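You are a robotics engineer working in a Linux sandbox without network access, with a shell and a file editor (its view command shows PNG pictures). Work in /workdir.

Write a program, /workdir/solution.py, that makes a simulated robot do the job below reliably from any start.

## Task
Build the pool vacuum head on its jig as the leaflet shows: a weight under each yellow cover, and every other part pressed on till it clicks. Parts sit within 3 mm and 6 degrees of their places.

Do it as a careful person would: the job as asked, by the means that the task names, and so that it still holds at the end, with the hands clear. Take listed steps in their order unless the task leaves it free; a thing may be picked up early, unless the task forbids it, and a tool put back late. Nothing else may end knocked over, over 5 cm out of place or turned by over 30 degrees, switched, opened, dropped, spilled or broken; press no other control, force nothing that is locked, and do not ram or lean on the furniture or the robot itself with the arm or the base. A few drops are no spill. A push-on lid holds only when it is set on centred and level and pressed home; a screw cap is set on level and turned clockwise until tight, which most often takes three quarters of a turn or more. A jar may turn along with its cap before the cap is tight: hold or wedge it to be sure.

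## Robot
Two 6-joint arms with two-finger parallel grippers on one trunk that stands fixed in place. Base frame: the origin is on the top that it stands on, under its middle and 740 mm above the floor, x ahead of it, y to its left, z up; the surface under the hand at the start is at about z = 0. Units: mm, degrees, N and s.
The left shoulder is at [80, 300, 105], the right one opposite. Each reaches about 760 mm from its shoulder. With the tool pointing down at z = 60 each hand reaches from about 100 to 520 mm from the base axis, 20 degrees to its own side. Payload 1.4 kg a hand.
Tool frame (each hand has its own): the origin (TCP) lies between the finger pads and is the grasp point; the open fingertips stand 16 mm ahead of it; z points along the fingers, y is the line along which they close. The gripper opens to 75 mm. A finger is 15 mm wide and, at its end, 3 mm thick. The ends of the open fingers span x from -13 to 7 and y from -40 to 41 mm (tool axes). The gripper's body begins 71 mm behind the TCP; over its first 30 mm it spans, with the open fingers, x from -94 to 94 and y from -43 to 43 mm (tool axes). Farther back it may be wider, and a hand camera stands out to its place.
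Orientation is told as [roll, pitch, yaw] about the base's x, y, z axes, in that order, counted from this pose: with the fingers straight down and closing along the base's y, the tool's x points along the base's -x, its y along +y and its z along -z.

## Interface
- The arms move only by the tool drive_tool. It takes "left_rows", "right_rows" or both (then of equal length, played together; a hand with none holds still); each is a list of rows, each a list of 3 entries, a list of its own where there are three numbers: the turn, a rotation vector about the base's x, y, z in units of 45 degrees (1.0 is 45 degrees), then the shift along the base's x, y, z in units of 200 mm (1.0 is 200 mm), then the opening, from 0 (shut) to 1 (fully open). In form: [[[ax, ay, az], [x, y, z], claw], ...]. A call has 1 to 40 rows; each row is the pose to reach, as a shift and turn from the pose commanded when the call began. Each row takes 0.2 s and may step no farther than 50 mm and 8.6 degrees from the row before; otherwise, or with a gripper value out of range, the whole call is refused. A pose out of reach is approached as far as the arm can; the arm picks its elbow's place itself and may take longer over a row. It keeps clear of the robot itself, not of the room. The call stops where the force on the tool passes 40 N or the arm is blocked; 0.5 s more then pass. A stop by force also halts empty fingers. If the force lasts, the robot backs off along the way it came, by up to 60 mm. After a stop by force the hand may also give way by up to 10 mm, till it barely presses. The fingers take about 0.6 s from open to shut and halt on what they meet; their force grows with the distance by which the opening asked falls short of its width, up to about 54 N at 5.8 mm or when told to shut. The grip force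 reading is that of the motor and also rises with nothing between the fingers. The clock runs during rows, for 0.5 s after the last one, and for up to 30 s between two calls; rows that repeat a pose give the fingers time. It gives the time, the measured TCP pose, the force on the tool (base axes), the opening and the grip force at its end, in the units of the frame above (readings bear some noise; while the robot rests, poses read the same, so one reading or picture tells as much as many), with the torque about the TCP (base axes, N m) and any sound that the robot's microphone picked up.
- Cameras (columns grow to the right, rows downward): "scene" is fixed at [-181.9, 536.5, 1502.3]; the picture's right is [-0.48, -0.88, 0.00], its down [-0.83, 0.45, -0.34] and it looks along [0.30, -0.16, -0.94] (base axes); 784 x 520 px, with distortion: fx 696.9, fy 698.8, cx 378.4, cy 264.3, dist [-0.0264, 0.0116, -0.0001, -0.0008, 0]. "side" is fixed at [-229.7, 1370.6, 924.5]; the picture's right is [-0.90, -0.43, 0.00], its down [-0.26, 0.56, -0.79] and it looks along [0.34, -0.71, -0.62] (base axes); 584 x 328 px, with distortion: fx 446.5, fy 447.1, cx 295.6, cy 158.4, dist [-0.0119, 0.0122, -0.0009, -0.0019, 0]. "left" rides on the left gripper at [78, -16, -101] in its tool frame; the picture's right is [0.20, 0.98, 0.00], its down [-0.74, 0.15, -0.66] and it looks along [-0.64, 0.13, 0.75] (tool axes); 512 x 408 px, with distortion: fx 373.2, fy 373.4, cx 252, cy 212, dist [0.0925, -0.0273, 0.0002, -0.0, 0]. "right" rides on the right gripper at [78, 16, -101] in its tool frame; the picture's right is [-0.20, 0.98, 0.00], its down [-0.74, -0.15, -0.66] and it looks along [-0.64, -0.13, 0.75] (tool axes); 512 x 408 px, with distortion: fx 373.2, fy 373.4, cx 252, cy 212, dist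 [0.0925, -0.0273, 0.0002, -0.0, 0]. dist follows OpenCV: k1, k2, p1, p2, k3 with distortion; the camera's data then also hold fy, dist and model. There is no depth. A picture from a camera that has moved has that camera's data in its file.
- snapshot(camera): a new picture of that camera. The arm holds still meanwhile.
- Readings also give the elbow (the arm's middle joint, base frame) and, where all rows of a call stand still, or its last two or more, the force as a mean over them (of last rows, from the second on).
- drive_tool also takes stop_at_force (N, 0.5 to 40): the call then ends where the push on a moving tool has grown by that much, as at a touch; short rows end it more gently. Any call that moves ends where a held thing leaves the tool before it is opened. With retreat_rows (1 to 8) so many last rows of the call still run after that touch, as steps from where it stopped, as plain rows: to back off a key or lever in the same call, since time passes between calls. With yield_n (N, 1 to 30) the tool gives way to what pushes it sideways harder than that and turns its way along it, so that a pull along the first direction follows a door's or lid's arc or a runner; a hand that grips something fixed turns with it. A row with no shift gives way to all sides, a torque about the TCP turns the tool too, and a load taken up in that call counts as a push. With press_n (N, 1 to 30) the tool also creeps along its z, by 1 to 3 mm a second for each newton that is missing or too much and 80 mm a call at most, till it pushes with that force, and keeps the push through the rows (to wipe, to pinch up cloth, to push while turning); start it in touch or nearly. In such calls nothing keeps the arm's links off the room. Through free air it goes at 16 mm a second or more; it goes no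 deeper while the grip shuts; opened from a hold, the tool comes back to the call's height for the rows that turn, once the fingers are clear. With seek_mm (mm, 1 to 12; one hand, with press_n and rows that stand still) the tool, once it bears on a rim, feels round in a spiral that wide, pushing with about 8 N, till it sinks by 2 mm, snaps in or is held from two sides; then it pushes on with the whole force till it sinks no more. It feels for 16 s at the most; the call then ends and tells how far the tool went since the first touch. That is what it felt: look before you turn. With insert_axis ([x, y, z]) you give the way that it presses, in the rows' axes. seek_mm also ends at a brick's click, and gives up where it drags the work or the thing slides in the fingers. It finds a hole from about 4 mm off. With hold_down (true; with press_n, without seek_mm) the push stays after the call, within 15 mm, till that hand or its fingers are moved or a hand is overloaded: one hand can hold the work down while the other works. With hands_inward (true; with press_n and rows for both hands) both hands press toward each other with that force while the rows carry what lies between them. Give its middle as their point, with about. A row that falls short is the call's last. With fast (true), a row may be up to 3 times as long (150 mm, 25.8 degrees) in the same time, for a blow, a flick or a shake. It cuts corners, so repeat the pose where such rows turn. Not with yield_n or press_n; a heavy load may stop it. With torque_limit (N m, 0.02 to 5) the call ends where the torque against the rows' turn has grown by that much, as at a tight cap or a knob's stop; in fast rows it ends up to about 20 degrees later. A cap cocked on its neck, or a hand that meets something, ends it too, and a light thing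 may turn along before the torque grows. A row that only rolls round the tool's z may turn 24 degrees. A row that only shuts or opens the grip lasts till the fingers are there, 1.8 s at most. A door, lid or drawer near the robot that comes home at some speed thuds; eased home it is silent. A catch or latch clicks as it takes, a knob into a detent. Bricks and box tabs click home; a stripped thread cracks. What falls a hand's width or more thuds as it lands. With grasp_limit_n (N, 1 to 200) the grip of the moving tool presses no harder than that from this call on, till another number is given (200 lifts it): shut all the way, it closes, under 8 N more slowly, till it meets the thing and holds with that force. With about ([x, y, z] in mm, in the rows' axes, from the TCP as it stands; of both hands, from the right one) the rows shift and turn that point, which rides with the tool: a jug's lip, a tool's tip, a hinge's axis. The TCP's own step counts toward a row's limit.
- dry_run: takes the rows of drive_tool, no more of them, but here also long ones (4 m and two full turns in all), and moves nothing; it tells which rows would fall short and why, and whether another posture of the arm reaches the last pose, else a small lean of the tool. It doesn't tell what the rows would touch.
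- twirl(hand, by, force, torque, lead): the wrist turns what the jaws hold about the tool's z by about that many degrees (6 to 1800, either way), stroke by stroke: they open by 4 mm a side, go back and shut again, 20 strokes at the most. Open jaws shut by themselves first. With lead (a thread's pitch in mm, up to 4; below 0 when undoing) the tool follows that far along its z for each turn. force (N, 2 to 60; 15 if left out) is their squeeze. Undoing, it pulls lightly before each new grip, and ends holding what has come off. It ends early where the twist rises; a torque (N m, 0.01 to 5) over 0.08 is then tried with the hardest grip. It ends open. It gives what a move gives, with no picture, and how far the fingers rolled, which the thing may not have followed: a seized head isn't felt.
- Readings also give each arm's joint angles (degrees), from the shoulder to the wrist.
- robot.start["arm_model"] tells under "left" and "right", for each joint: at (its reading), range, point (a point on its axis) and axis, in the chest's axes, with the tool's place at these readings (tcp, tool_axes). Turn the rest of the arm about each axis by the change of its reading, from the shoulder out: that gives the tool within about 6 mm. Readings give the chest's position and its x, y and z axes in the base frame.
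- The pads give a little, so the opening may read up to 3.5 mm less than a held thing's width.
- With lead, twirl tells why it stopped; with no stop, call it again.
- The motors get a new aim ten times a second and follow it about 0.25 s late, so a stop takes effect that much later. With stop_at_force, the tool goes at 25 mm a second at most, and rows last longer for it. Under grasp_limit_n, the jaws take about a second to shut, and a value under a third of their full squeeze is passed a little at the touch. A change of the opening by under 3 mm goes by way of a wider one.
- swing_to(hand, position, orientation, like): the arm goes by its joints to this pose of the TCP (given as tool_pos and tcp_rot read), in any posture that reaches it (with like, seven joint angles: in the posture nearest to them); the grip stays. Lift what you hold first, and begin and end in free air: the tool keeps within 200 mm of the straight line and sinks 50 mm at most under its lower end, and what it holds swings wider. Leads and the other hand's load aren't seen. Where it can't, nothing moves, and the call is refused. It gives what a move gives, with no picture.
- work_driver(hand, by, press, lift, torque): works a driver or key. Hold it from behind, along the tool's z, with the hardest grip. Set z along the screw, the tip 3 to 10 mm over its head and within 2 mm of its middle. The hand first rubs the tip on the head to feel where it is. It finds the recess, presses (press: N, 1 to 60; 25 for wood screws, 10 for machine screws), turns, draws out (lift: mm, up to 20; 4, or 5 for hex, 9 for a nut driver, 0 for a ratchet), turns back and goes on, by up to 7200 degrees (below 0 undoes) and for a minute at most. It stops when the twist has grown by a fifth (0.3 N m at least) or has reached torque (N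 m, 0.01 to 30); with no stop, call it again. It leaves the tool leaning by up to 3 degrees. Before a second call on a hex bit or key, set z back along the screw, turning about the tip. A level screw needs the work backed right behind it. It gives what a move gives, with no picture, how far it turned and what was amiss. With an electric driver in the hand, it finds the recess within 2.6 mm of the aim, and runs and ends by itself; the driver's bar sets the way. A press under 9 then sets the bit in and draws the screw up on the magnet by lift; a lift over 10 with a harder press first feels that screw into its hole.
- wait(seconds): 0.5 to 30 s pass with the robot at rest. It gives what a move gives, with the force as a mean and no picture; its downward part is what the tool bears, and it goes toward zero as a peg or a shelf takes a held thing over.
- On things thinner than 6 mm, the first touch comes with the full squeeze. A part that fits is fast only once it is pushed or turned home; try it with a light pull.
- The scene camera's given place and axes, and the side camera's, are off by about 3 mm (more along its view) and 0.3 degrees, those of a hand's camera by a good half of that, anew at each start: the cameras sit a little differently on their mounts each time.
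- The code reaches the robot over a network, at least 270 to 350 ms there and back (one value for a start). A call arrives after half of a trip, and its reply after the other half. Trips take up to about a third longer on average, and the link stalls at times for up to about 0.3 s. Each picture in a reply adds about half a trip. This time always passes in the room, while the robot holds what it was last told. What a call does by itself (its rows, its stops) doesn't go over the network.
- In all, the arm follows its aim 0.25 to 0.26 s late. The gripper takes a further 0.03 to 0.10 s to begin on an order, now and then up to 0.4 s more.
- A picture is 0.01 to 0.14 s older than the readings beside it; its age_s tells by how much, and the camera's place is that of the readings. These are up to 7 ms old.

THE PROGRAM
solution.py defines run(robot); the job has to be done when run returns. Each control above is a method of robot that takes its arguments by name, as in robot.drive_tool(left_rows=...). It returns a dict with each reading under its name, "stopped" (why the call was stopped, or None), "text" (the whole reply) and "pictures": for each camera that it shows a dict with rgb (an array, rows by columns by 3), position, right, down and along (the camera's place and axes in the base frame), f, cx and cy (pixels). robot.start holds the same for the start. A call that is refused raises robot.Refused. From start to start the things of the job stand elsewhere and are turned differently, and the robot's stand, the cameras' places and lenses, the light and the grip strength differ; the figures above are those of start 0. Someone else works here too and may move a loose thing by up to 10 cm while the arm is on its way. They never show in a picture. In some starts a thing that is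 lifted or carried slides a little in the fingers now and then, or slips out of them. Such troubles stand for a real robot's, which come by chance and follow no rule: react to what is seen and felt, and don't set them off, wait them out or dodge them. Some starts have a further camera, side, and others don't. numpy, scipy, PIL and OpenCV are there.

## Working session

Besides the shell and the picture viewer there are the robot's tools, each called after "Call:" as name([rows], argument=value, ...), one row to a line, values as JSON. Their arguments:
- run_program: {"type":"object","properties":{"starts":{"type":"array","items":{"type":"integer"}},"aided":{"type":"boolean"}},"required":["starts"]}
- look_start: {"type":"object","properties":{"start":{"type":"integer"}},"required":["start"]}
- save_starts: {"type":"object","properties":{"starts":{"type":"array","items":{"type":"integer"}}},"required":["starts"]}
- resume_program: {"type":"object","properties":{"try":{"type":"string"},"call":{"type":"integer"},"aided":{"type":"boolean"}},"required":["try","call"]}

Start 0 reads:
time: 0.0
left_tool_pos: [397.0, 298.0, 131.8]
left_tcp_rot: [-0.1, 0.4, 0.2]
left_ft_force: [-0.6, -0.4, -0.6]
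left_torque: [-0.01, 0.01, -0.01]
left_finger_gap: 74.8
left_grip_force: 0.0
left_joint angles: [0.2, 25.0, 0.0, 72.5, 82.8, 89.9, 0.4]
left_elbow: [194.2, 297.0, 343.1]
right_tool_pos: [397.2, -297.8, 131.3]
right_tcp_rot: [0.1, 0.2, -0.5]
right_ft_force: [0.7, -0.2, -0.7]
right_torque: [-0.03, -0.01, 0.0]
right_finger_gap: 75.1
right_grip_force: 0.2
right_joint angles: [0.2, 24.9, 0.0, 72.7, 82.5, 89.9, 0.7]
right_elbow: [190.0, -300.5, 341.3]
chest position: [-0.1, 0.2, 105.0]
chest axes: [[1.0, 0.0, 0.0], [0.0, 1.0, 0.0], [0.0, 0.0, 1.0]]
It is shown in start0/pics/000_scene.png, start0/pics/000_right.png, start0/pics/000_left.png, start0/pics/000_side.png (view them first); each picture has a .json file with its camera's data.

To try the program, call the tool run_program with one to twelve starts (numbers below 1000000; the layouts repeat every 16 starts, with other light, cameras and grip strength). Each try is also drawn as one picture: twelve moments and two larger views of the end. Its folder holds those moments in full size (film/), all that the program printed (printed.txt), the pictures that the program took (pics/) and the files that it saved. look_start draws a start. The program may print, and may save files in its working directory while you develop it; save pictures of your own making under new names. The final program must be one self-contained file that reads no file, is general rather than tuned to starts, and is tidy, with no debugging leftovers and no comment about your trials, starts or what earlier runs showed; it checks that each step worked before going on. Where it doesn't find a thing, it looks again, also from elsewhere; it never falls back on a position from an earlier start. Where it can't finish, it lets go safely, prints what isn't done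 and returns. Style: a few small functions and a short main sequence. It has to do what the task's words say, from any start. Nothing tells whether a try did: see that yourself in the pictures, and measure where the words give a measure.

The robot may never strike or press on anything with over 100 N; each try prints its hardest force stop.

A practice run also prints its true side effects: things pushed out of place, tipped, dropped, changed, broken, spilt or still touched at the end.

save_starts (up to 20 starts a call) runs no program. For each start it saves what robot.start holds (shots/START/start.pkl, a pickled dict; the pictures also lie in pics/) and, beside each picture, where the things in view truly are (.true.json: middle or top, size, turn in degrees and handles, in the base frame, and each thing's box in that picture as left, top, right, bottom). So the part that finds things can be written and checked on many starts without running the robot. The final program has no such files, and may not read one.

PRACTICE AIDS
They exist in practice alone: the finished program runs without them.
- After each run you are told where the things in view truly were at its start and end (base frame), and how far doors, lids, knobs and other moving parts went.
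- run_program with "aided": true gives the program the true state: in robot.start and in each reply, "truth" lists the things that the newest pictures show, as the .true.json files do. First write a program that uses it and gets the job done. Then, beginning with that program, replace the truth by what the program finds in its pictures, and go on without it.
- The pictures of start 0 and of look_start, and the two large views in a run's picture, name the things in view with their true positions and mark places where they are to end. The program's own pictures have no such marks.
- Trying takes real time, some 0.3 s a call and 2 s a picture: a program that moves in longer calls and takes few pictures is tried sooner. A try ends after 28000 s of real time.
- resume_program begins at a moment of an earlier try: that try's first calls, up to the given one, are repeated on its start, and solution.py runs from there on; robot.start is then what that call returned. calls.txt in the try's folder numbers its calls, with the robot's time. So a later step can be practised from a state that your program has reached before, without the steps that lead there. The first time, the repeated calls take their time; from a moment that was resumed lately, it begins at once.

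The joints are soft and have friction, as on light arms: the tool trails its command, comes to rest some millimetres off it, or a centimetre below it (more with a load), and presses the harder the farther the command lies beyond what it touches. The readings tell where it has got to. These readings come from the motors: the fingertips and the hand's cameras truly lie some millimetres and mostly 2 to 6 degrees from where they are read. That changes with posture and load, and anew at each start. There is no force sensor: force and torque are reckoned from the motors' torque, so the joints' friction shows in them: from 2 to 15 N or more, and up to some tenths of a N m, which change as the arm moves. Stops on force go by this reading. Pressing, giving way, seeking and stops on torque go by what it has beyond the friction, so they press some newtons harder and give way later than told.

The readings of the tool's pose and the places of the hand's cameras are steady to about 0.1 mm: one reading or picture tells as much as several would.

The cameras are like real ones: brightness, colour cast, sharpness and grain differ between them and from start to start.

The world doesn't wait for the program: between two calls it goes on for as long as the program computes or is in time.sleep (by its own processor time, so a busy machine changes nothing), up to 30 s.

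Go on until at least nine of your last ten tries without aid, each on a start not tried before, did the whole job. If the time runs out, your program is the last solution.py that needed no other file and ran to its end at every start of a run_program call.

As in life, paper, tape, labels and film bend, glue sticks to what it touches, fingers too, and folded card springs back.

```bash
cd /workdir; ls -laR . | head -50; cat start0/pics/*.json; nproc; python3 -c "import cv2, scipy, numpy; print(cv2.__version__, scipy.__version__, numpy.__version__)"
```

```text
.:
total 16
drwxr-xr-x  4 agent agent 4096 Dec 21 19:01 .
drwxr-xr-x 22 root  root  4096 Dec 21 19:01 ..
drwxr-xr-x  2 agent agent 4096 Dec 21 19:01 pics
drwxr-xr-x  3 agent agent 4096 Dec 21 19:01 start0

./pics:
total 8
drwxr-xr-x 2 agent agent 4096 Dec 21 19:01 .
drwxr-xr-x 4 agent agent 4096 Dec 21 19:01 ..

./start0:
total 12
drwxr-xr-x 3 agent agent 4096 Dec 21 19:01 .
drwxr-xr-x 4 agent agent 4096 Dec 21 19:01 ..
drwxr-xr-x 2 agent agent 4096 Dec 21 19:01 pics

./start0/pics:
total 1228
drwxr-xr-x 2 agent agent   4096 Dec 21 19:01 .
drwxr-xr-x 3 agent agent   4096 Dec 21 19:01 ..
-rw-r--r-- 1 agent agent    270 Jan  1  1970 000_left.json
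-rw-r--r-- 1 agent agent 241412 Jan  1  1970 000_left.png
-rw-r--r-- 1 agent agent    273 Jan  1  1970 000_right.json
-rw-r--r-- 1 agent agent 201132 Jan  1  1970 000_right.png
-rw-r--r-- 1 agent agent    278 Jan  1  1970 000_scene.json
-rw-r--r-- 1 agent agent 517779 Jan  1  1970 000_scene.png
-rw-r--r-- 1 agent agent    277 Jan  1  1970 000_side.json
-rw-r--r-- 1 agent agent 263854 Jan  1  1970 000_side.png
{"position": [319.7, 282.2, 233.1], "right": [-0.2056, 0.9787, -0.0015], "down": [0.7421, 0.157, 0.6516], "along": [0.638, 0.1328, -0.7586], "f": 373.2, "cx": 252.0, "cy": 212.0, "fy": 373.4, "dist": [0.0925, -0.0273, 0.0002, -0.0, 0], "model": "radial", "age_s": 0.102}{"position": [319.8, -280.3, 231.5], "right": [0.2119, 0.9773, 0.0007], "down": [0.7389, -0.1606, 0.6544], "along": [0.6396, -0.1381, -0.7563], "f": 373.2, "cx": 252.0, "cy": 212.0, "fy": 373.4, "dist": [0.0925, -0.0273, 0.0002, -0.0, 0], "model": "radial", "age_s": 0.104}{"position": [-181.9, 536.5, 1502.3], "right": [-0.4778, -0.8785, 0.0], "down": [-0.8256, 0.4491, -0.3418], "along": [0.3002, -0.1633, -0.9398], "f": 696.9, "cx": 378.4, "cy": 264.3, "fy": 698.8, "dist": [-0.0264, 0.0116, -0.0001, -0.0008, 0], "model": "radial", "age_s": 0.095}{"position": [-229.7, 1370.6, 924.5], "right": [-0.9047, -0.426, 0.0], "down": [-0.2621, 0.5566, -0.7884], "along": [0.3359, -0.7133, -0.6152], "f": 446.5, "cx": 295.6, "cy": 158.4, "fy": 447.1, "dist": [-0.0119, 0.0122, -0.0009, -0.0019, 0], "model": "radial", "age_s": 0.111}2
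4.12.0 1.16.1 2.3.5
```

View /workdir/start0/pics/000_scene.png

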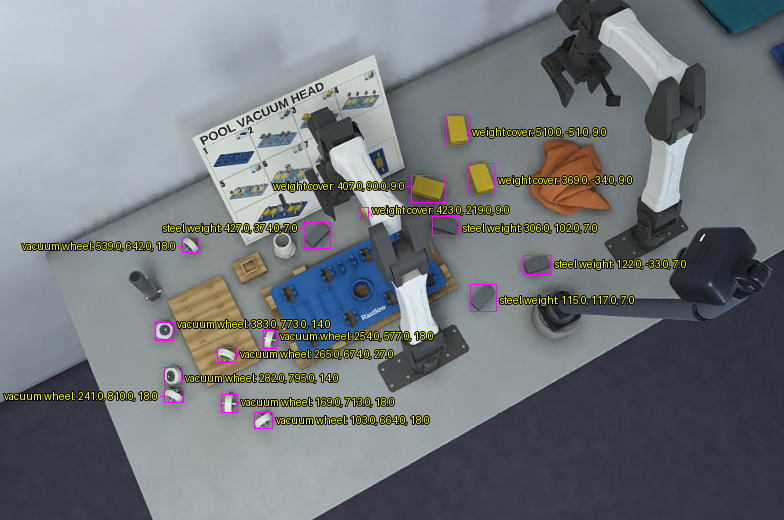

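View /workdir/start0/pics/000_right.png

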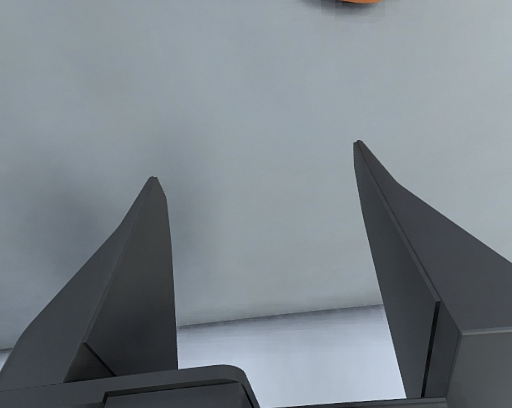

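View /workdir/start0/pics/000_left.png

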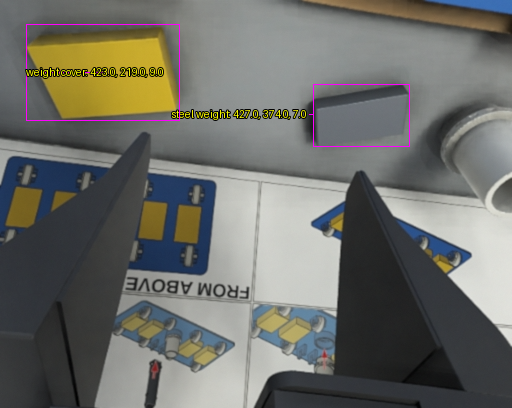

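View /workdir/start0/pics/000_side.png

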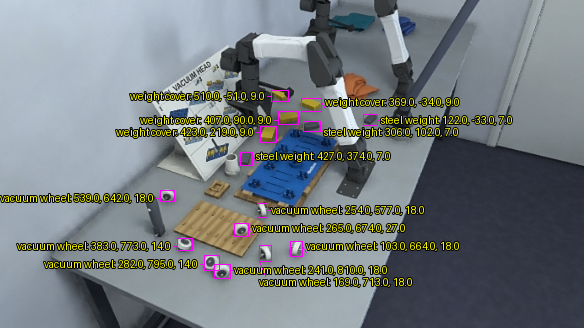

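Call:
save_starts(starts=[0,1,2,3,4,5,6,7,8,9,10,11,12,13,14,15])

```text
shots/0: start.pkl, pics/000_scene.true.json, pics/000_right.true.json, pics/000_left.true.json, pics/000_side.true.json
shots/1: start.pkl, pics/000_scene.true.json, pics/000_right.true.json, pics/000_left.true.json, pics/000_side.true.json
shots/2: start.pkl, pics/000_scene.true.json, pics/000_right.true.json, pics/000_left.true.json, pics/000_side.true.json
shots/3: start.pkl, pics/000_scene.true.json, pics/000_right.true.json, pics/000_left.true.json, pics/000_side.true.json
shots/4: start.pkl, pics/000_scene.true.json, pics/000_right.true.json, pics/000_left.true.json, pics/000_side.true.json
shots/5: start.pkl, pics/000_scene.true.json, pics/000_right.true.json, pics/000_left.true.json, pics/000_side.true.json
shots/6: start.pkl, pics/000_scene.true.json, pics/000_right.true.json, pics/000_left.true.json, pics/000_side.true.json
shots/7: start.pkl, pics/000_scene.true.json, pics/000_right.true.json, pics/000_left.true.json, pics/000_side.true.json
shots/8: start.pkl, pics/000_scene.true.json, pics/000_right.true.json, pics/000_left.true.json, pics/000_side.true.json
shots/9: start.pkl, pics/000_scene.true.json, pics/000_right.true.json, pics/000_left.true.json, pics/000_side.true.json
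shots/10: start.pkl, pics/000_scene.true.json, pics/000_right.true.json, pics/000_left.true.json, pics/000_side.true.json
shots/11: start.pkl, pics/000_scene.true.json, pics/000_right.true.json, pics/000_left.true.json, pics/000_side.true.json
shots/12: start.pkl, pics/000_scene.true.json, pics/000_right.true.json, pics/000_left.true.json, pics/000_side.true.json
shots/13: start.pkl, pics/000_scene.true.json, pics/000_right.true.json, pics/000_left.true.json, pics/000_side.true.json
shots/14: start.pkl, pics/000_scene.true.json, pics/000_right.true.json, pics/000_left.true.json, pics/000_side.true.json
shots/15: start.pkl, pics/000_scene.true.json, pics/000_right.true.json, pics/000_left.true.json, pics/000_side.true.json
```

```bash
cd /workdir; ls shots/0 shots/0/pics pics; cat shots/0/pics/000_scene.true.json; python3 -c "
import pickle
d=pickle.load(open('shots/0/start.pkl','rb'))
for k,v in d.items():
    if k=='pictures':
        for c,p in v.items(): print(c,{a:(b.shape if a=='rgb' else b) for a,b in p.items()})
    else: print(k,':',v)
"
```

```text
pics:

shots/0:
pics
start.pkl

shots/0/pics:
000_left.json
000_left.png
000_left.true.json
000_right.json
000_right.png
000_right.true.json
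000_scene.json
000_scene.png
000_scene.true.json
000_side.json
000_side.png
000_side.true.json
{"time_s": 0.0, "things": [{"name": "steel weight", "centre": [122.0, -33.0, 7.0], "size": [28.0, 56.0, 14.0], "yaw": 170.0, "tilt": 0, "foot_top_z": [0.0, 14.0], "box": [523, 255, 551, 274]}, {"name": "steel weight", "centre": [115.0, 117.0, 7.0], "size": [28.0, 56.0, 14.0], "yaw": 19.0, "tilt": 0, "foot_top_z": [0.0, 14.0], "box": [470, 284, 496, 311]}, {"name": "steel weight", "centre": [427.0, 374.0, 7.0], "size": [28.0, 56.0, 14.0], "yaw": 18.0, "tilt": 0, "foot_top_z": [0.0, 14.0], "box": [304, 222, 330, 248]}, {"name": "steel weight", "centre": [306.0, 102.0, 7.0], "size": [28.0, 56.0, 14.0], "yaw": -47.0, "tilt": 0, "foot_top_z": [0.0, 14.0], "box": [432, 216, 459, 235]}, {"name": "vacuum wheel", "centre": [539.0, 642.0, 18.0], "size": [30.0, 38.0, 38.0], "yaw": -67.0, "tilt": 10, "foot_top_z": [-4.0, 41.0], "box": [182, 237, 198, 252]}, {"name": "vacuum wheel", "centre": [241.0, 810.0, 18.0], "size": [30.0, 38.0, 38.0], "yaw": -53.0, "tilt": 10, "foot_top_z": [-4.0, 41.0], "box": [164, 389, 183, 402]}, {"name": "vacuum wheel", "centre": [103.0, 664.0, 18.0], "size": [30.0, 38.0, 38.0], "yaw": -173.0, "tilt": 10, "foot_top_z": [-4.0, 41.0], "box": [254, 412, 272, 428]}, {"name": "vacuum wheel", "centre": [265.0, 674.0, 27.0], "size": [30.0, 38.0, 38.0], "yaw": -44.0, "tilt": 10, "foot_top_z": [5.0, 50.0], "box": [217, 347, 236, 362]}, {"name": "vacuum wheel", "centre": [383.0, 773.0, 14.0], "size": [30.0, 38.0, 38.0], "yaw": 55.0, "tilt": 63, "foot_top_z": [-11.0, 40.0], "box": [155, 322, 173, 340]}, {"name": "vacuum wheel", "centre": [282.0, 795.0, 14.0], "size": [30.0, 38.0, 38.0], "yaw": -85.0, "tilt": 120, "foot_top_z": [-11.0, 39.0], "box": [164, 367, 181, 385]}, {"name":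 "vacuum wheel", "centre": [254.0, 577.0, 18.0], "size": [30.0, 38.0, 38.0], "yaw": -129.0, "tilt": 10, "foot_top_z": [-4.0, 41.0], "box": [263, 330, 276, 348]}, {"name": "vacuum wheel", "centre": [169.0, 713.0, 18.0], "size": [30.0, 38.0, 38.0], "yaw": -120.0, "tilt": 10, "foot_top_z": [-4.0, 41.0], "box": [221, 394, 237, 412]}, {"name": "weight cover", "centre": [423.0, 219.0, 9.0], "size": [42.0, 70.0, 18.0], "yaw": 14.0, "tilt": 0, "foot_top_z": [0.0, 18.0], "box": [360, 207, 368, 219]}, {"name": "weight cover", "centre": [369.0, -34.0, 9.0], "size": [42.0, 70.0, 18.0], "yaw": 77.0, "tilt": 0, "foot_top_z": [0.0, 18.0], "box": [468, 163, 494, 195]}, {"name": "weight cover", "centre": [407.0, 90.0, 9.0], "size": [42.0, 70.0, 18.0], "yaw": 133.0, "tilt": 0, "foot_top_z": [0.0, 18.0], "box": [411, 175, 445, 202]}, {"name": "weight cover", "centre": [510.0, -51.0, 9.0], "size": [42.0, 70.0, 18.0], "yaw": -112.0, "tilt": 0, "foot_top_z": [0.0, 18.0], "box": [446, 115, 468, 145]}]}stopped : None
text : time: 0.0
left_tool_pos: [397.0, 298.0, 131.8]
left_tcp_rot: [-0.1, 0.4, 0.2]
left_ft_force: [-0.6, -0.4, -0.6]
left_torque: [-0.01, 0.01, -0.01]
left_finger_gap: 74.8
left_grip_force: 0.0
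left_joint angles: [0.2, 25.0, 0.0, 72.5, 82.8, 89.9, 0.4]
left_elbow: [194.2, 297.0, 343.1]
right_tool_pos: [397.2, -297.8, 131.3]
right_tcp_rot: [0.1, 0.2, -0.5]
right_ft_force: [0.7, -0.2, -0.7]
right_torque: [-0.03, -0.01, 0.0]
right_finger_gap: 75.1
right_grip_force: 0.2
right_joint angles: [0.2, 24.9, 0.0, 72.7, 82.5, 89.9, 0.7]
right_elbow: [190.0, -300.5, 341.3]
chest position: [-0.1, 0.2, 105.0]
chest axes: [[1.0, 0.0, 0.0], [0.0, 1.0, 0.0], [0.0, 0.0, 1.0]]
time : 0.0
left_tool_pos : [397.0, 298.0, 131.8]
left_tcp_rot : [-0.1, 0.4, 0.2]
left_ft_force : [-0.6, -0.4, -0.6]
left_torque : [-0.01, 0.01, -0.01]
left_finger_gap : 74.8
left_grip_force : 0.0
left_joint angles : [0.2, 25.0, 0.0, 72.5, 82.8, 89.9, 0.4]
left_elbow : [194.2, 297.0, 343.1]
right_tool_pos : [397.2, -297.8, 131.3]
right_tcp_rot : [0.1, 0.2, -0.5]
right_ft_force : [0.7, -0.2, -0.7]
right_torque : [-0.03, -0.01, 0.0]
right_finger_gap : 75.1
right_grip_force : 0.2
right_joint angles : [0.2, 24.9, 0.0, 72.7, 82.5, 89.9, 0.7]
right_elbow : [190.0, -300.5, 341.3]
chest position : [-0.1, 0.2, 105.0]
chest axes : [[1.0, 0.0, 0.0], [0.0, 1.0, 0.0], [0.0, 0.0, 1.0]]
scene {'position': array([-181.9,  536.5, 1502.3]), 'right': array([-0.4778, -0.8785,  0.    ]), 'down': array([-0.8256,  0.4491, -0.3418]), 'along': array([ 0.3002, -0.1633, -0.9398]), 'f': 696.9, 'cx': 378.4, 'cy': 264.3, 'fy': 698.8, 'dist': array([-0.0264,  0.0116, -0.0001, -0.0008,  0.    ]), 'model': 'radial', 'age_s': 0.095, 'rgb': (520, 784, 3)}
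right {'position': array([ 319.8, -280.3,  231.5]), 'right': array([2.119e-01, 9.773e-01, 7.000e-04]), 'down': array([ 0.7389, -0.1606,  0.6544]), 'along': array([ 0.6396, -0.1381, -0.7563]), 'f': 373.2, 'cx': 252.0, 'cy': 212.0, 'fy': 373.4, 'dist': array([ 0.0925, -0.0273,  0.0002, -0.    ,  0.    ]), 'model': 'radial', 'age_s': 0.104, 'rgb': (408, 512, 3)}
left {'position': array([319.7, 282.2, 233.1]), 'right': array([-0.2056,  0.9787, -0.0015]), 'down': array([0.7421, 0.157 , 0.6516]), 'along': array([ 0.638 ,  0.1328, -0.7586]), 'f': 373.2, 'cx': 252.0, 'cy': 212.0, 'fy': 373.4, 'dist': array([ 0.0925, -0.0273,  0.0002, -0.    ,  0.    ]), 'model': 'radial', 'age_s': 0.102, 'rgb': (408, 512, 3)}
side {'position': array([-229.7, 1370.6,  924.5]), 'right': array([-0.9047, -0.426 ,  0.    ]), 'down': array([-0.2621,  0.5566, -0.7884]), 'along': array([ 0.3359, -0.7133, -0.6152]), 'f': 446.5, 'cx': 295.6, 'cy': 158.4, 'fy': 447.1, 'dist': array([-0.0119,  0.0122, -0.0009, -0.0019,  0.    ]), 'model': 'radial', 'age_s': 0.111, 'rgb': (328, 584, 3)}
arm_model : {'left': {'at': [0.21, 24.99, 0.0, 72.52, 82.85, 89.87, 0.39], 'range': [[-148.0, 173.0], [-88.0, 118.0], [0.0, 0.0], [2.0, 175.0], [-88.0, 88.0], [2.0, 178.0], [-118.0, 118.0]], 'point': [[60.0, 300.0, -40.9], [80.0, 299.9, 0.0], [80.0, 299.9, 0.0], [191.5, 299.5, 239.3], [442.3, 298.5, 266.8], [481.3, 298.4, 192.6], [441.6, 298.5, 157.5]], 'axis': [[0.0, 0.0, -1.0], [0.0037, 1.0, 0.0], [0.0, 0.0, 0.0], [0.0037, 1.0, 0.0], [0.0037, 1.0, 0.0], [1.0, -0.0037, -0.0062], [0.0062, 0.0022, 1.0]], 'slides': [False, False, False, False, False, False, False], 'tcp': [396.8, 298.1, 26.8], 'tool_axes': [[-1.0, -0.0031, 0.0062], [-0.0031, 1.0, -0.0022], [-0.0062, -0.0022, -1.0]]}, 'right': {'at': [0.23, 24.93, 0.0, 72.72, 82.51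, 89.88, 0.73], 'range': [[-148.0, 173.0], [-88.0, 118.0], [0.0, 0.0], [2.0, 175.0], [-88.0, 88.0], [2.0, 178.0], [-118.0, 118.0]], 'point': [[60.0, -300.0, -40.9], [80.0, -299.9, 0.0], [80.0, -299.9, 0.0], [191.3, -299.5, 239.4], [442.1, -298.5, 266.3], [481.4, -298.3, 192.1], [441.8, -298.4, 157.0]], 'axis': [[0.0, 0.0, 1.0], [-0.004, 1.0, 0.0], [0.0, 0.0, 0.0], [-0.004, 1.0, 0.0], [-0.004, 1.0, 0.0], [-1.0, -0.004, 0.0029], [-0.0029, 0.0021, -1.0]], 'slides': [False, False, False, False, False, False, False], 'tcp': [397.4, -297.7, 26.1], 'tool_axes': [[-1.0, 0.0087, 0.0029], [0.0087, 1.0, 0.0021], [-0.0029, 0.0021, -1.0]]}}
```

```bash
cd /workdir; mkdir -p v; cat > mont.py <<'E'
import sys, cv2, numpy as np
def mont(files, out, cols=2, scale=1.0):
    ims=[cv2.imread(f) if isinstance(f,str) else f for f in files]
    ims=[cv2.resize(i,None,fx=scale,fy=scale,interpolation=cv2.INTER_CUBIC if scale>1 else cv2.INTER_AREA) for i in ims]
    h=max(i.shape[0] for i in ims); w=max(i.shape[1] for i in ims)
    rows=(len(ims)+cols-1)//cols
    M=np.zeros((rows*h,cols*w,3),np.uint8)
    for k,i in enumerate(ims):
        r,c=divmod(k,cols); M[r*h:r*h+i.shape[0],c*w:c*w+i.shape[1]]=i
    cv2.imwrite(out,M)
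if __name__=='__main__':
    mont(sys.argv[4:],sys.argv[1],int(sys.argv[2]),float(sys.argv[3]))
E
python3 mont.py v/a.png 2 1 shots/{0,1,2,3}/pics/000_scene.png
python3 mont.py v/b.png 2 1 shots/{4,5,6,7}/pics/000_scene.png
python3 mont.py v/c.png 2 1 shots/{8,9,10,11}/pics/000_scene.png
python3 mont.py v/d.png 2 1 shots/{12,13,14,15}/pics/000_scene.png
```

```text
(no output)
```

View /workdir/v/a.png

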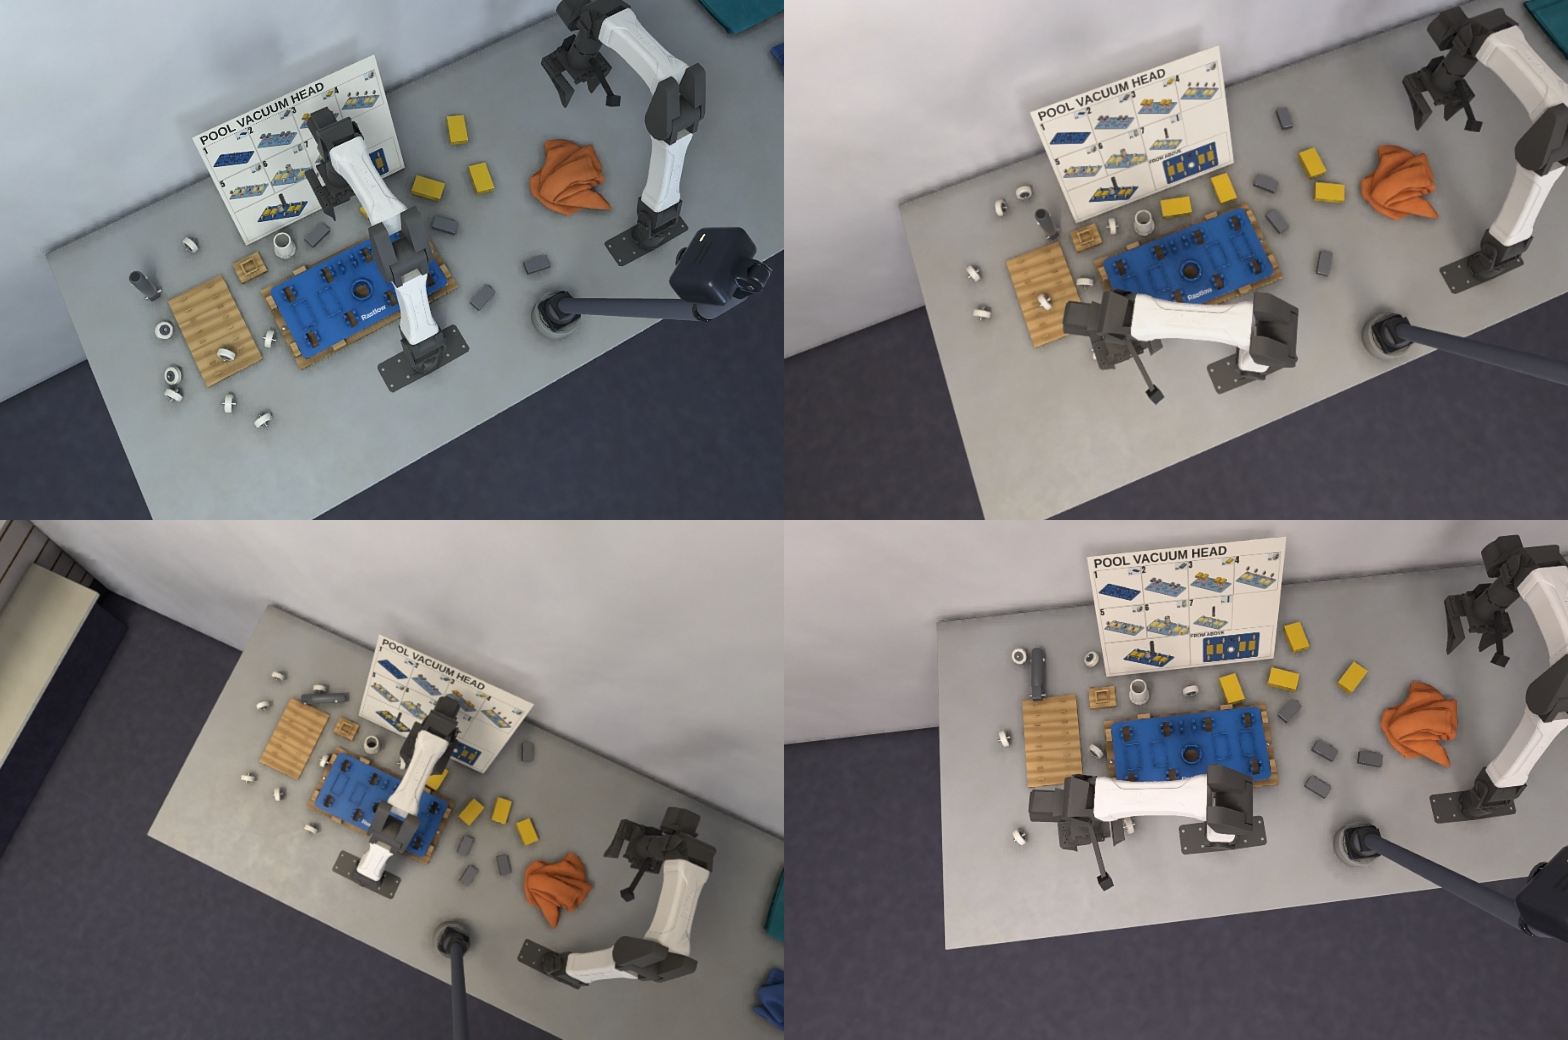

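View /workdir/v/b.png

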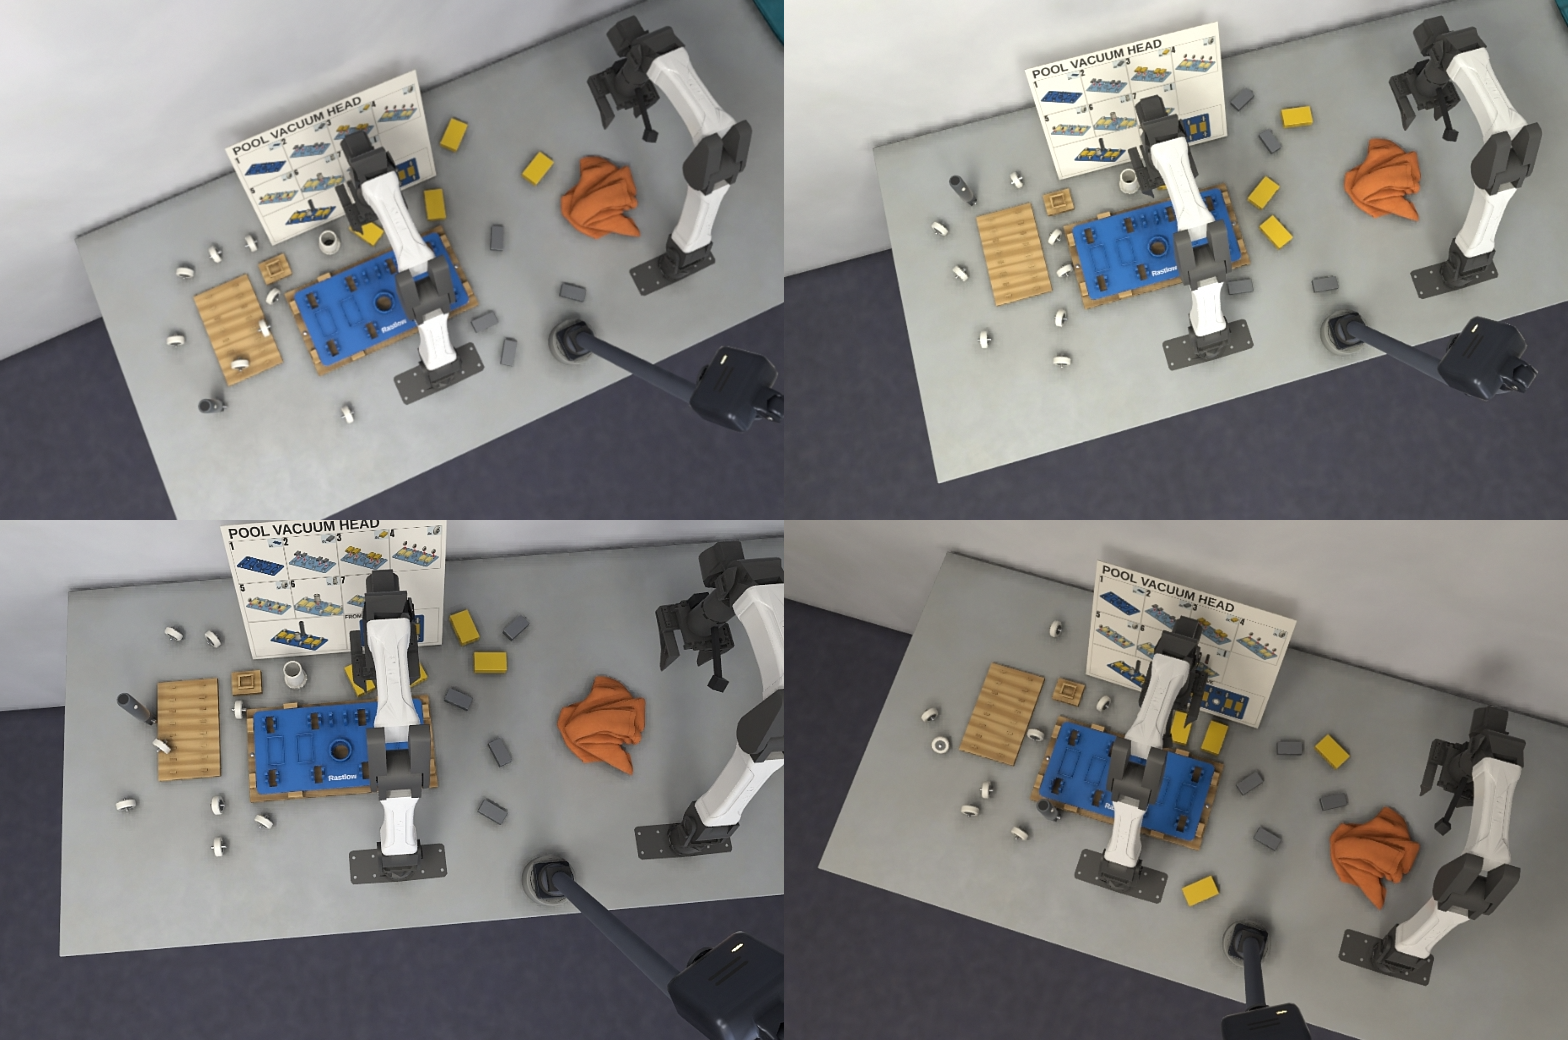

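View /workdir/v/c.png

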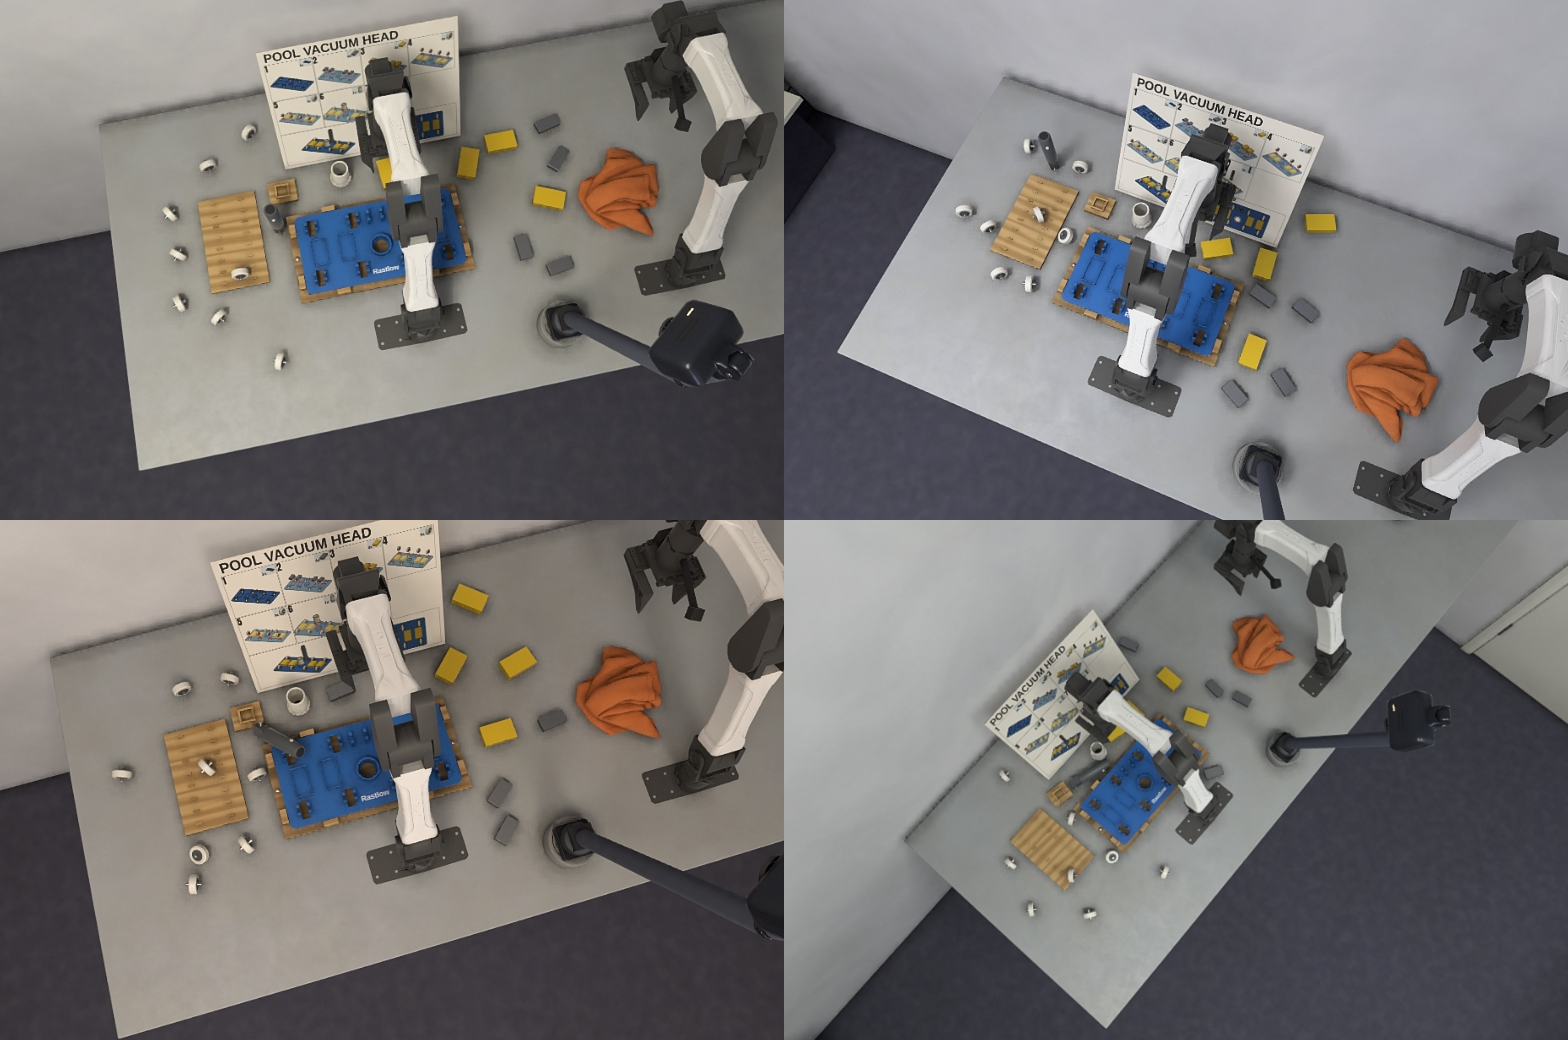

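View /workdir/v/d.png

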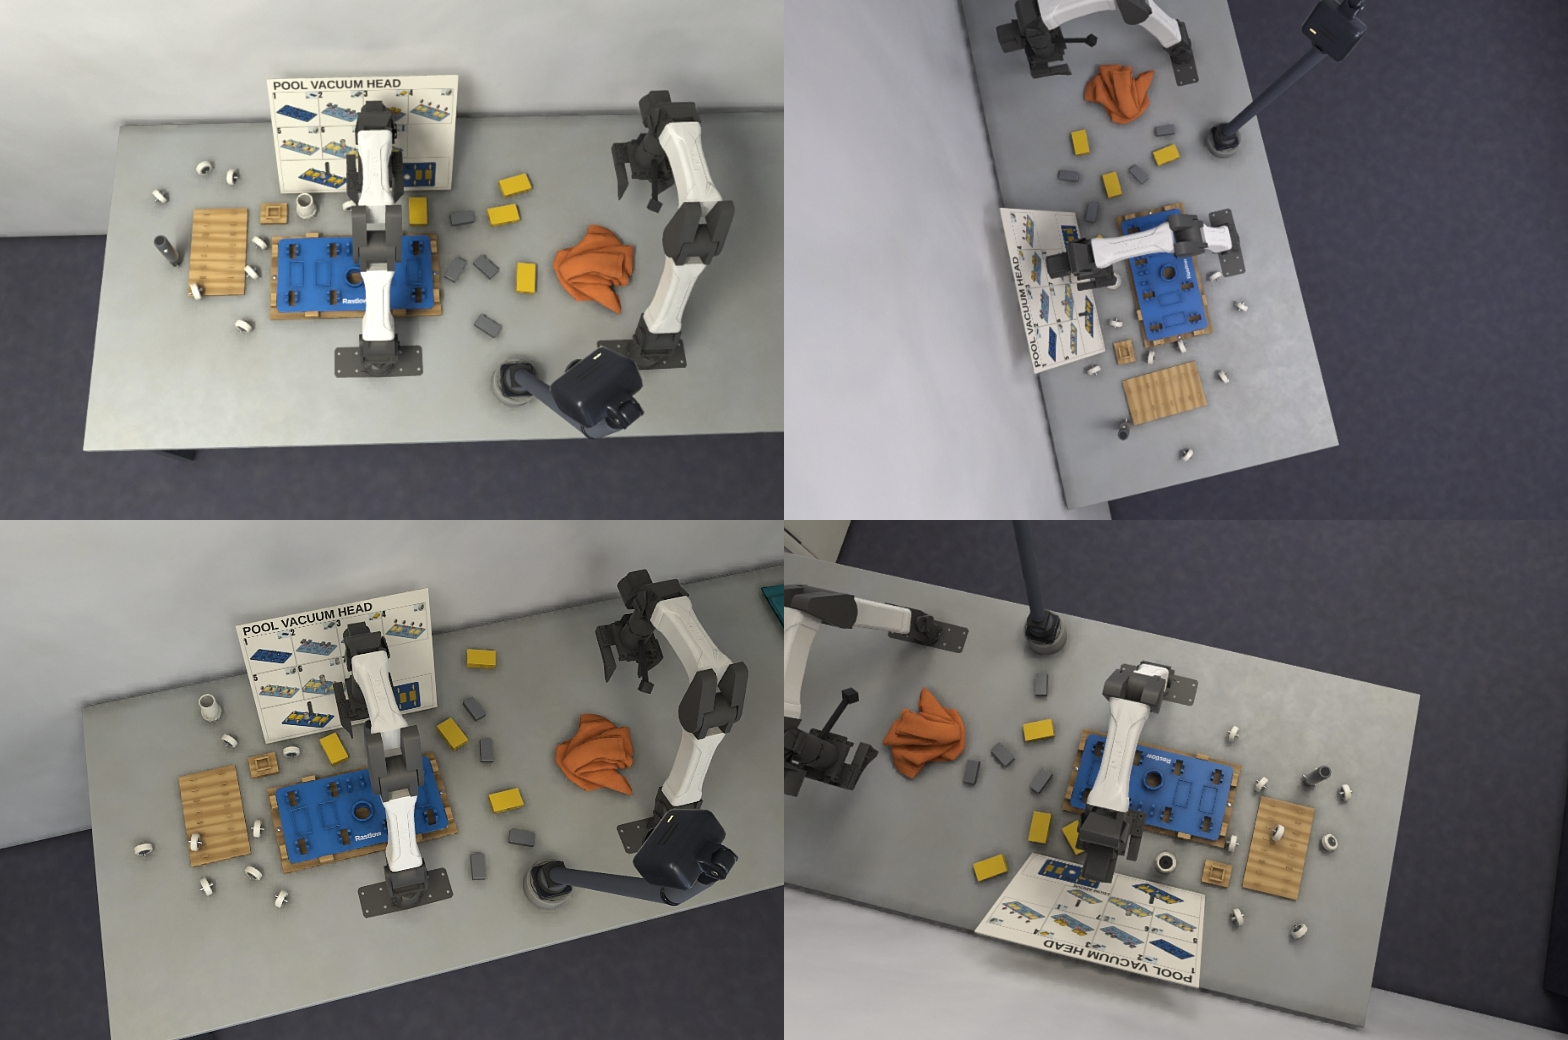

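```bash
cd /workdir; python3 -c "
import json,pickle,glob
names=set()
for s in range(16):
    d=pickle.load(open(f'shots/{s}/start.pkl','rb'))
    print('start',s,d['left_tool_pos'],d['left_tcp_rot'],d['right_tool_pos'],list(d['pictures']), d['pictures']['scene']['position'], d['pictures']['scene']['f'],d['pictures']['left']['f'], d['chest position'])
    T={}
    for f in glob.glob(f'shots/{s}/pics/*.true.json'):
        for t in json.load(open(f))['things']:
            T[(t['name'],tuple(t['centre']))]=t; names.add(t['name'])
    for n in ['steel weight','weight cover','vacuum wheel']:
        print('   ',n[:8],' '.join('(%d,%d,%d|%d,%d)'%(*t['centre'],t['yaw'],t['tilt']) for k,t in T.items() if k[0]==n))
print(names)
"
```

```text
start 0 [397.0, 298.0, 131.8] [-0.1, 0.4, 0.2] [397.2, -297.8, 131.3] ['scene', 'right', 'left', 'side'] [-181.9  536.5 1502.3] 696.9 373.2 [-0.1, 0.2, 105.0]
    steel we (122,-33,7|170,0) (115,117,7|19,0) (427,374,7|18,0) (306,102,7|-47,0)
    weight c (423,219,9|14,0) (369,-34,9|77,0) (407,90,9|133,0) (510,-51,9|-112,0)
    vacuum w (539,642,18|-67,10) (241,810,18|-53,10) (103,664,18|-173,10) (265,674,27|-44,10) (383,773,14|55,63) (282,795,14|-85,120) (254,577,18|-129,10) (169,713,18|-120,10)
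start 1 [159.1, 539.4, 131.1] [0.4, 0.2, 0.2] [398.8, -297.9, 130.6] ['scene', 'right', 'left', 'side'] [  13.6  526.  1183.6] 523.2 373.2 [0.2, -0.1, 105.1]
    steel we (345,104,7|-78,0) (444,87,7|134,0) (593,-37,7|-98,0) (207,47,7|53,0)
    weight c (364,-46,9|-28,0) (470,190,9|-93,0) (469,317,9|167,0) (451,-43,9|-91,0)
    vacuum w (625,711,18|72,10) (360,683,27|105,10) (490,818,18|-71,10) (372,584,18|158,10) (213,610,18|-125,10) (641,647,18|-1,10) (391,826,18|148,10) (478,477,18|-104,10)
start 2 [399.5, 297.9, 113.7] [-0.1, -0.4, 0.1] [398.3, -298.4, 130.6] ['scene', 'right', 'left', 'side'] [ 198.6  319.5 1258. ] 418.8 373.2 [-0.1, -0.0, 105.1]
    steel we (186,28,7|81,0) (259,-53,7|127,0) (600,17,7|-68,0) (262,73,7|-89,0)
    weight c (411,235,9|-97,0) (378,-76,9|-43,0) (361,97,9|-106,0) (403,18,9|-83,0)
    vacuum w (486,805,18|-174,10) (310,560,18|-89,10) (504,672,18|-160,10) (111,506,18|0,10) (383,805,18|-133,10) (405,346,18|-66,10) (161,641,18|-59,10) (165,745,18|-164,10)
start 3 [70.1, 571.2, 131.4] [0.3, 0.1, 0.2] [398.8, -297.8, 131.0] ['scene', 'right', 'left', 'side'] [ -83.6  458.9 1221.5] 529.2 373.2 [-0.1, 0.1, 105.1]
    steel we (144,62,7|140,0) (231,28,7|143,0) (340,94,7|-140,0) (197,-76,7|-18,0)
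    weight c (411,228,9|101,0) (422,97,9|158,0) (406,-74,9|-135,0) (531,45,9|100,0)
    vacuum w (348,787,18|-76,10) (290,573,18|-45,10) (141,648,18|11,10) (106,513,18|-78,10) (109,764,18|117,10) (530,562,14|-114,79) (416,329,18|-173,10) (559,739,14|162,113)
start 4 [398.1, 298.0, 131.4] [-0.1, -0.1, 0.1] [398.9, -297.7, 131.0] ['scene', 'right', 'left', 'side'] [  44.5  458.3 1574.4] 696.9 373.2 [0.0, 0.1, 105.0]
    steel we (99,-56,7|-39,0) (121,158,7|0,0) (286,47,7|62,0) (37,138,7|-126,0)
    weight c (426,316,9|-60,0) (417,145,9|-107,0) (556,30,9|42,0) (398,-115,9|27,0)
    vacuum w (369,572,18|33,10) (366,810,18|-16,10) (504,572,18|-86,10) (61,523,18|-89,10) (502,736,18|-28,10) (309,617,27|-91,10) (257,697,27|-16,10) (514,657,18|95,10)
start 5 [397.4, 297.8, 132.3] [-0.2, 0.2, 0.1] [399.0, -297.8, 130.8] ['scene', 'right', 'left', 'side'] [-102.   453.5 1566.7] 696.9 373.2 [-0.2, -0.1, 105.0]
    steel we (166,191,7|172,0) (119,2,7|174,0) (614,46,7|-151,0) (490,15,7|-73,0)
    weight c (478,285,9|-97,0) (368,71,9|-145,0) (267,73,9|-66,0) (533,-67,9|-8,0)
    vacuum w (310,569,18|-165,10) (486,826,18|-47,10) (368,802,18|-58,10) (111,625,18|-17,10) (206,605,18|63,10) (205,781,18|-101,10) (554,627,18|104,10) (394,572,18|-140,10)
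start 6 [397.2, 297.9, 131.5] [-0.1, 0.2, 0.1] [398.8, -297.4, 130.6] ['scene', 'right', 'left', 'side'] [ -16.3  342.8 1227.1] 591.4 373.2 [0.0, 0.0, 104.9]
    steel we (150,94,7|144,0) (276,62,7|-69,0) (557,-9,7|38,0) (401,138,7|-29,0)
    weight c (466,348,9|-69,0) (461,241,9|21,0) (480,60,9|175,0) (566,106,9|106,0)
    vacuum w (168,569,18|-34,10) (602,750,18|148,10) (345,776,28|-40,7) (123,664,18|-88,10) (210,663,18|87,10) (414,612,18|-94,10) (582,664,18|-48,10) (227,855,18|-169,10)
start 7 [400.1, 297.8, 114.3] [-0.2, -0.5, 0.1] [398.0, -298.2, 130.8] ['scene', 'right', 'left', 'side'] [ -42.5  176.  1542. ] 696.9 373.2 [-0.2, -0.0, 104.9]
    steel we (232,14,7|-14,0) (356,-106,7|-150,0) (342,85,7|-130,0) (447,20,7|-164,0)
    weight c (420,270,9|-88,0) (420,190,9|-93,0) (467,-75,9|149,0) (79,125,9|40,0)
    vacuum w (222,782,14|40,63) (421,456,18|69,10) (279,829,18|-124,10) (99,663,18|11,10) (306,581,18|3,10) (82,541,18|-15,10) (565,621,18|85,10) (153,645,18|-76,10)
start 8 [399.3, 297.7, 116.2] [-0.2, -0.3, 0.1] [398.9, -297.9, 130.7] ['scene', 'right', 'left', 'side'] [-157.9  432.5 1524.5] 696.9 373.2 [-0.0, 0.0, 104.8]
    steel we (378,-99,7|47,0) (129,-35,7|-172,0) (188,34,7|92,0) (470,-97,7|13,0)
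    weight c (422,296,9|94,0) (410,110,9|-112,0) (446,24,9|180,0) (288,-52,9|-24,0)
    vacuum w (325,800,18|140,10) (585,598,18|42,10) (425,805,18|119,10) (214,812,18|-72,10) (167,730,18|-142,10) (252,668,27|0,10) (45,614,18|66,10) (522,704,18|-165,10)
start 9 [397.7, 297.8, 131.8] [-0.2, 0.0, 0.1] [398.9, -298.2, 130.8] ['scene', 'right', 'left', 'side'] [ -61.5  190.6 1191.3] 536.1 373.2 [-0.1, 0.1, 104.9]
    steel we (360,2,7|-20,0) (124,92,7|-29,0) (356,103,7|164,0) (187,1,7|143,0)
    weight c (426,241,9|31,0) (224,85,9|89,0) (431,124,9|-87,0) (581,31,9|-158,0)
    vacuum w (178,687,18|51,10) (509,777,18|108,10) (343,666,27|-40,10) (182,612,18|-70,10) (288,841,18|37,10) (502,630,18|12,10) (273,766,18|-123,10) (322,587,14|-63,79)
start 10 [399.7, 297.8, 117.5] [-0.2, -0.4, 0.1] [399.5, -297.9, 130.5] ['scene', 'right', 'left', 'side'] [ -29.5  415.8 1205.7] 598.5 373.2 [0.0, -0.1, 105.2]
    steel we (253,-56,7|8,0) (57,112,7|43,0) (439,359,7|-172,0) (134,101,7|-139,0)
    weight c (427,115,9|-135,0) (258,65,9|-179,0) (568,27,9|-40,0) (395,-26,9|15,0)
    vacuum w (524,578,18|153,10) (305,571,18|-169,10) (179,721,14|129,78) (530,681,18|-167,10) (172,625,18|113,10) (124,742,18|-105,10) (346,665,27|119,10) (381,837,18|163,10)
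start 11 [397.0, 297.7, 132.0] [-0.2, 0.3, 0.1] [398.4, -298.0, 131.0] ['scene', 'right', 'left', 'side'] [  35.6  523.9 1558.1] 523.9 373.2 [0.1, -0.0, 105.0]
    steel we (198,-49,7|100,0) (284,-19,7|83,0) (584,44,7|105,0) (117,188,7|147,0)
    weight c (431,290,9|-16,0) (429,208,9|-94,0) (268,91,9|-70,0) (411,50,9|88,0)
    vacuum w (124,742,18|144,10) (260,841,18|-130,10) (185,578,14|0,108) (38,511,18|-163,10) (236,693,27|42,10) (348,572,18|-154,10) (589,606,18|78,10) (396,785,18|-88,10)
start 12 [399.9, 297.6, 110.4] [-0.2, -0.4, 0.1] [399.6, -297.8, 130.6] ['scene', 'right', 'left', 'side'] [-269.4  308.9 1553.5] 696.9 373.2 [0.1, -0.0, 105.1]
    steel we (133,48,7|-36,0) (277,41,7|133,0) (404,89,7|-171,0) (273,113,7|58,0)
    weight c (487,-47,9|-164,0) (423,195,9|-91,0) (246,-50,9|83,0) (408,-11,9|-171,0)
    vacuum w (550,719,18|36,10) (145,606,18|-27,10) (524,649,18|79,10) (439,358,18|-169,10) (476,823,18|134,10) (228,717,27|-68,10) (347,575,18|142,10) (274,592,18|132,10)
start 13 [398.7, 298.2, 131.4] [-0.1, -0.1, 0.2] [398.9, -297.7, 130.7] ['scene', 'right', 'left', 'side'] [ 291.7  446.7 1599.9] 539.4 373.2 [-0.1, 0.2, 105.0]
    steel we (432,121,7|-23,0) (162,-73,7|-95,0) (271,40,7|31,0) (476,-3,7|70,0)
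    weight c (422,233,9|-145,0) (420,-93,9|178,0) (177,3,9|99,0) (355,55,9|3,0)
    vacuum w (434,457,18|65,10) (120,391,18|-71,10) (356,577,18|-21,10) (164,678,18|22,10) (526,575,18|-75,10) (263,565,19|9,4) (66,492,18|46,10) (318,869,18|123,10)
start 14 [398.6, 298.0, 128.5] [-0.1, -0.1, 0.2] [396.7, -298.4, 131.0] ['scene', 'right', 'left', 'side'] [-291.9  451.6 1472.6] 696.9 373.2 [-0.0, -0.0, 105.0]
    steel we (116,18,7|-24,0) (76,132,7|79,0) (455,26,7|107,0) (341,30,7|76,0)
    weight c (401,97,9|-71,0) (428,377,9|-77,0) (209,26,9|0,0) (586,-32,9|162,0)
    vacuum w (274,584,18|-108,10) (169,714,18|-75,10) (286,836,18|-174,10) (106,562,18|-129,10) (441,475,18|172,10) (175,610,18|-42,10) (271,721,27|-107,10) (504,611,18|136,10)
start 15 [398.9, 297.9, 123.0] [-0.2, -0.3, 0.2] [397.3, -297.8, 131.5] ['scene', 'right', 'left', 'side'] [ 479.   410.7 1209.3] 508.6 373.2 [0.2, -0.1, 104.9]
    steel we (321,-23,7|-33,0) (380,-85,7|94,0) (361,85,7|-111,0) (129,22,7|103,0)
    weight c (473,205,9|-46,0) (244,48,9|-156,0) (470,114,9|-86,0) (589,25,9|33,0)
    vacuum w (346,789,14|134,113) (354,662,27|77,10) (564,613,18|121,10) (145,511,18|-102,10) (402,565,18|-90,10) (250,602,18|-119,10) (562,757,18|53,10) (222,803,18|-67,10)
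{'weight cover', 'vacuum wheel', 'steel weight'}
```

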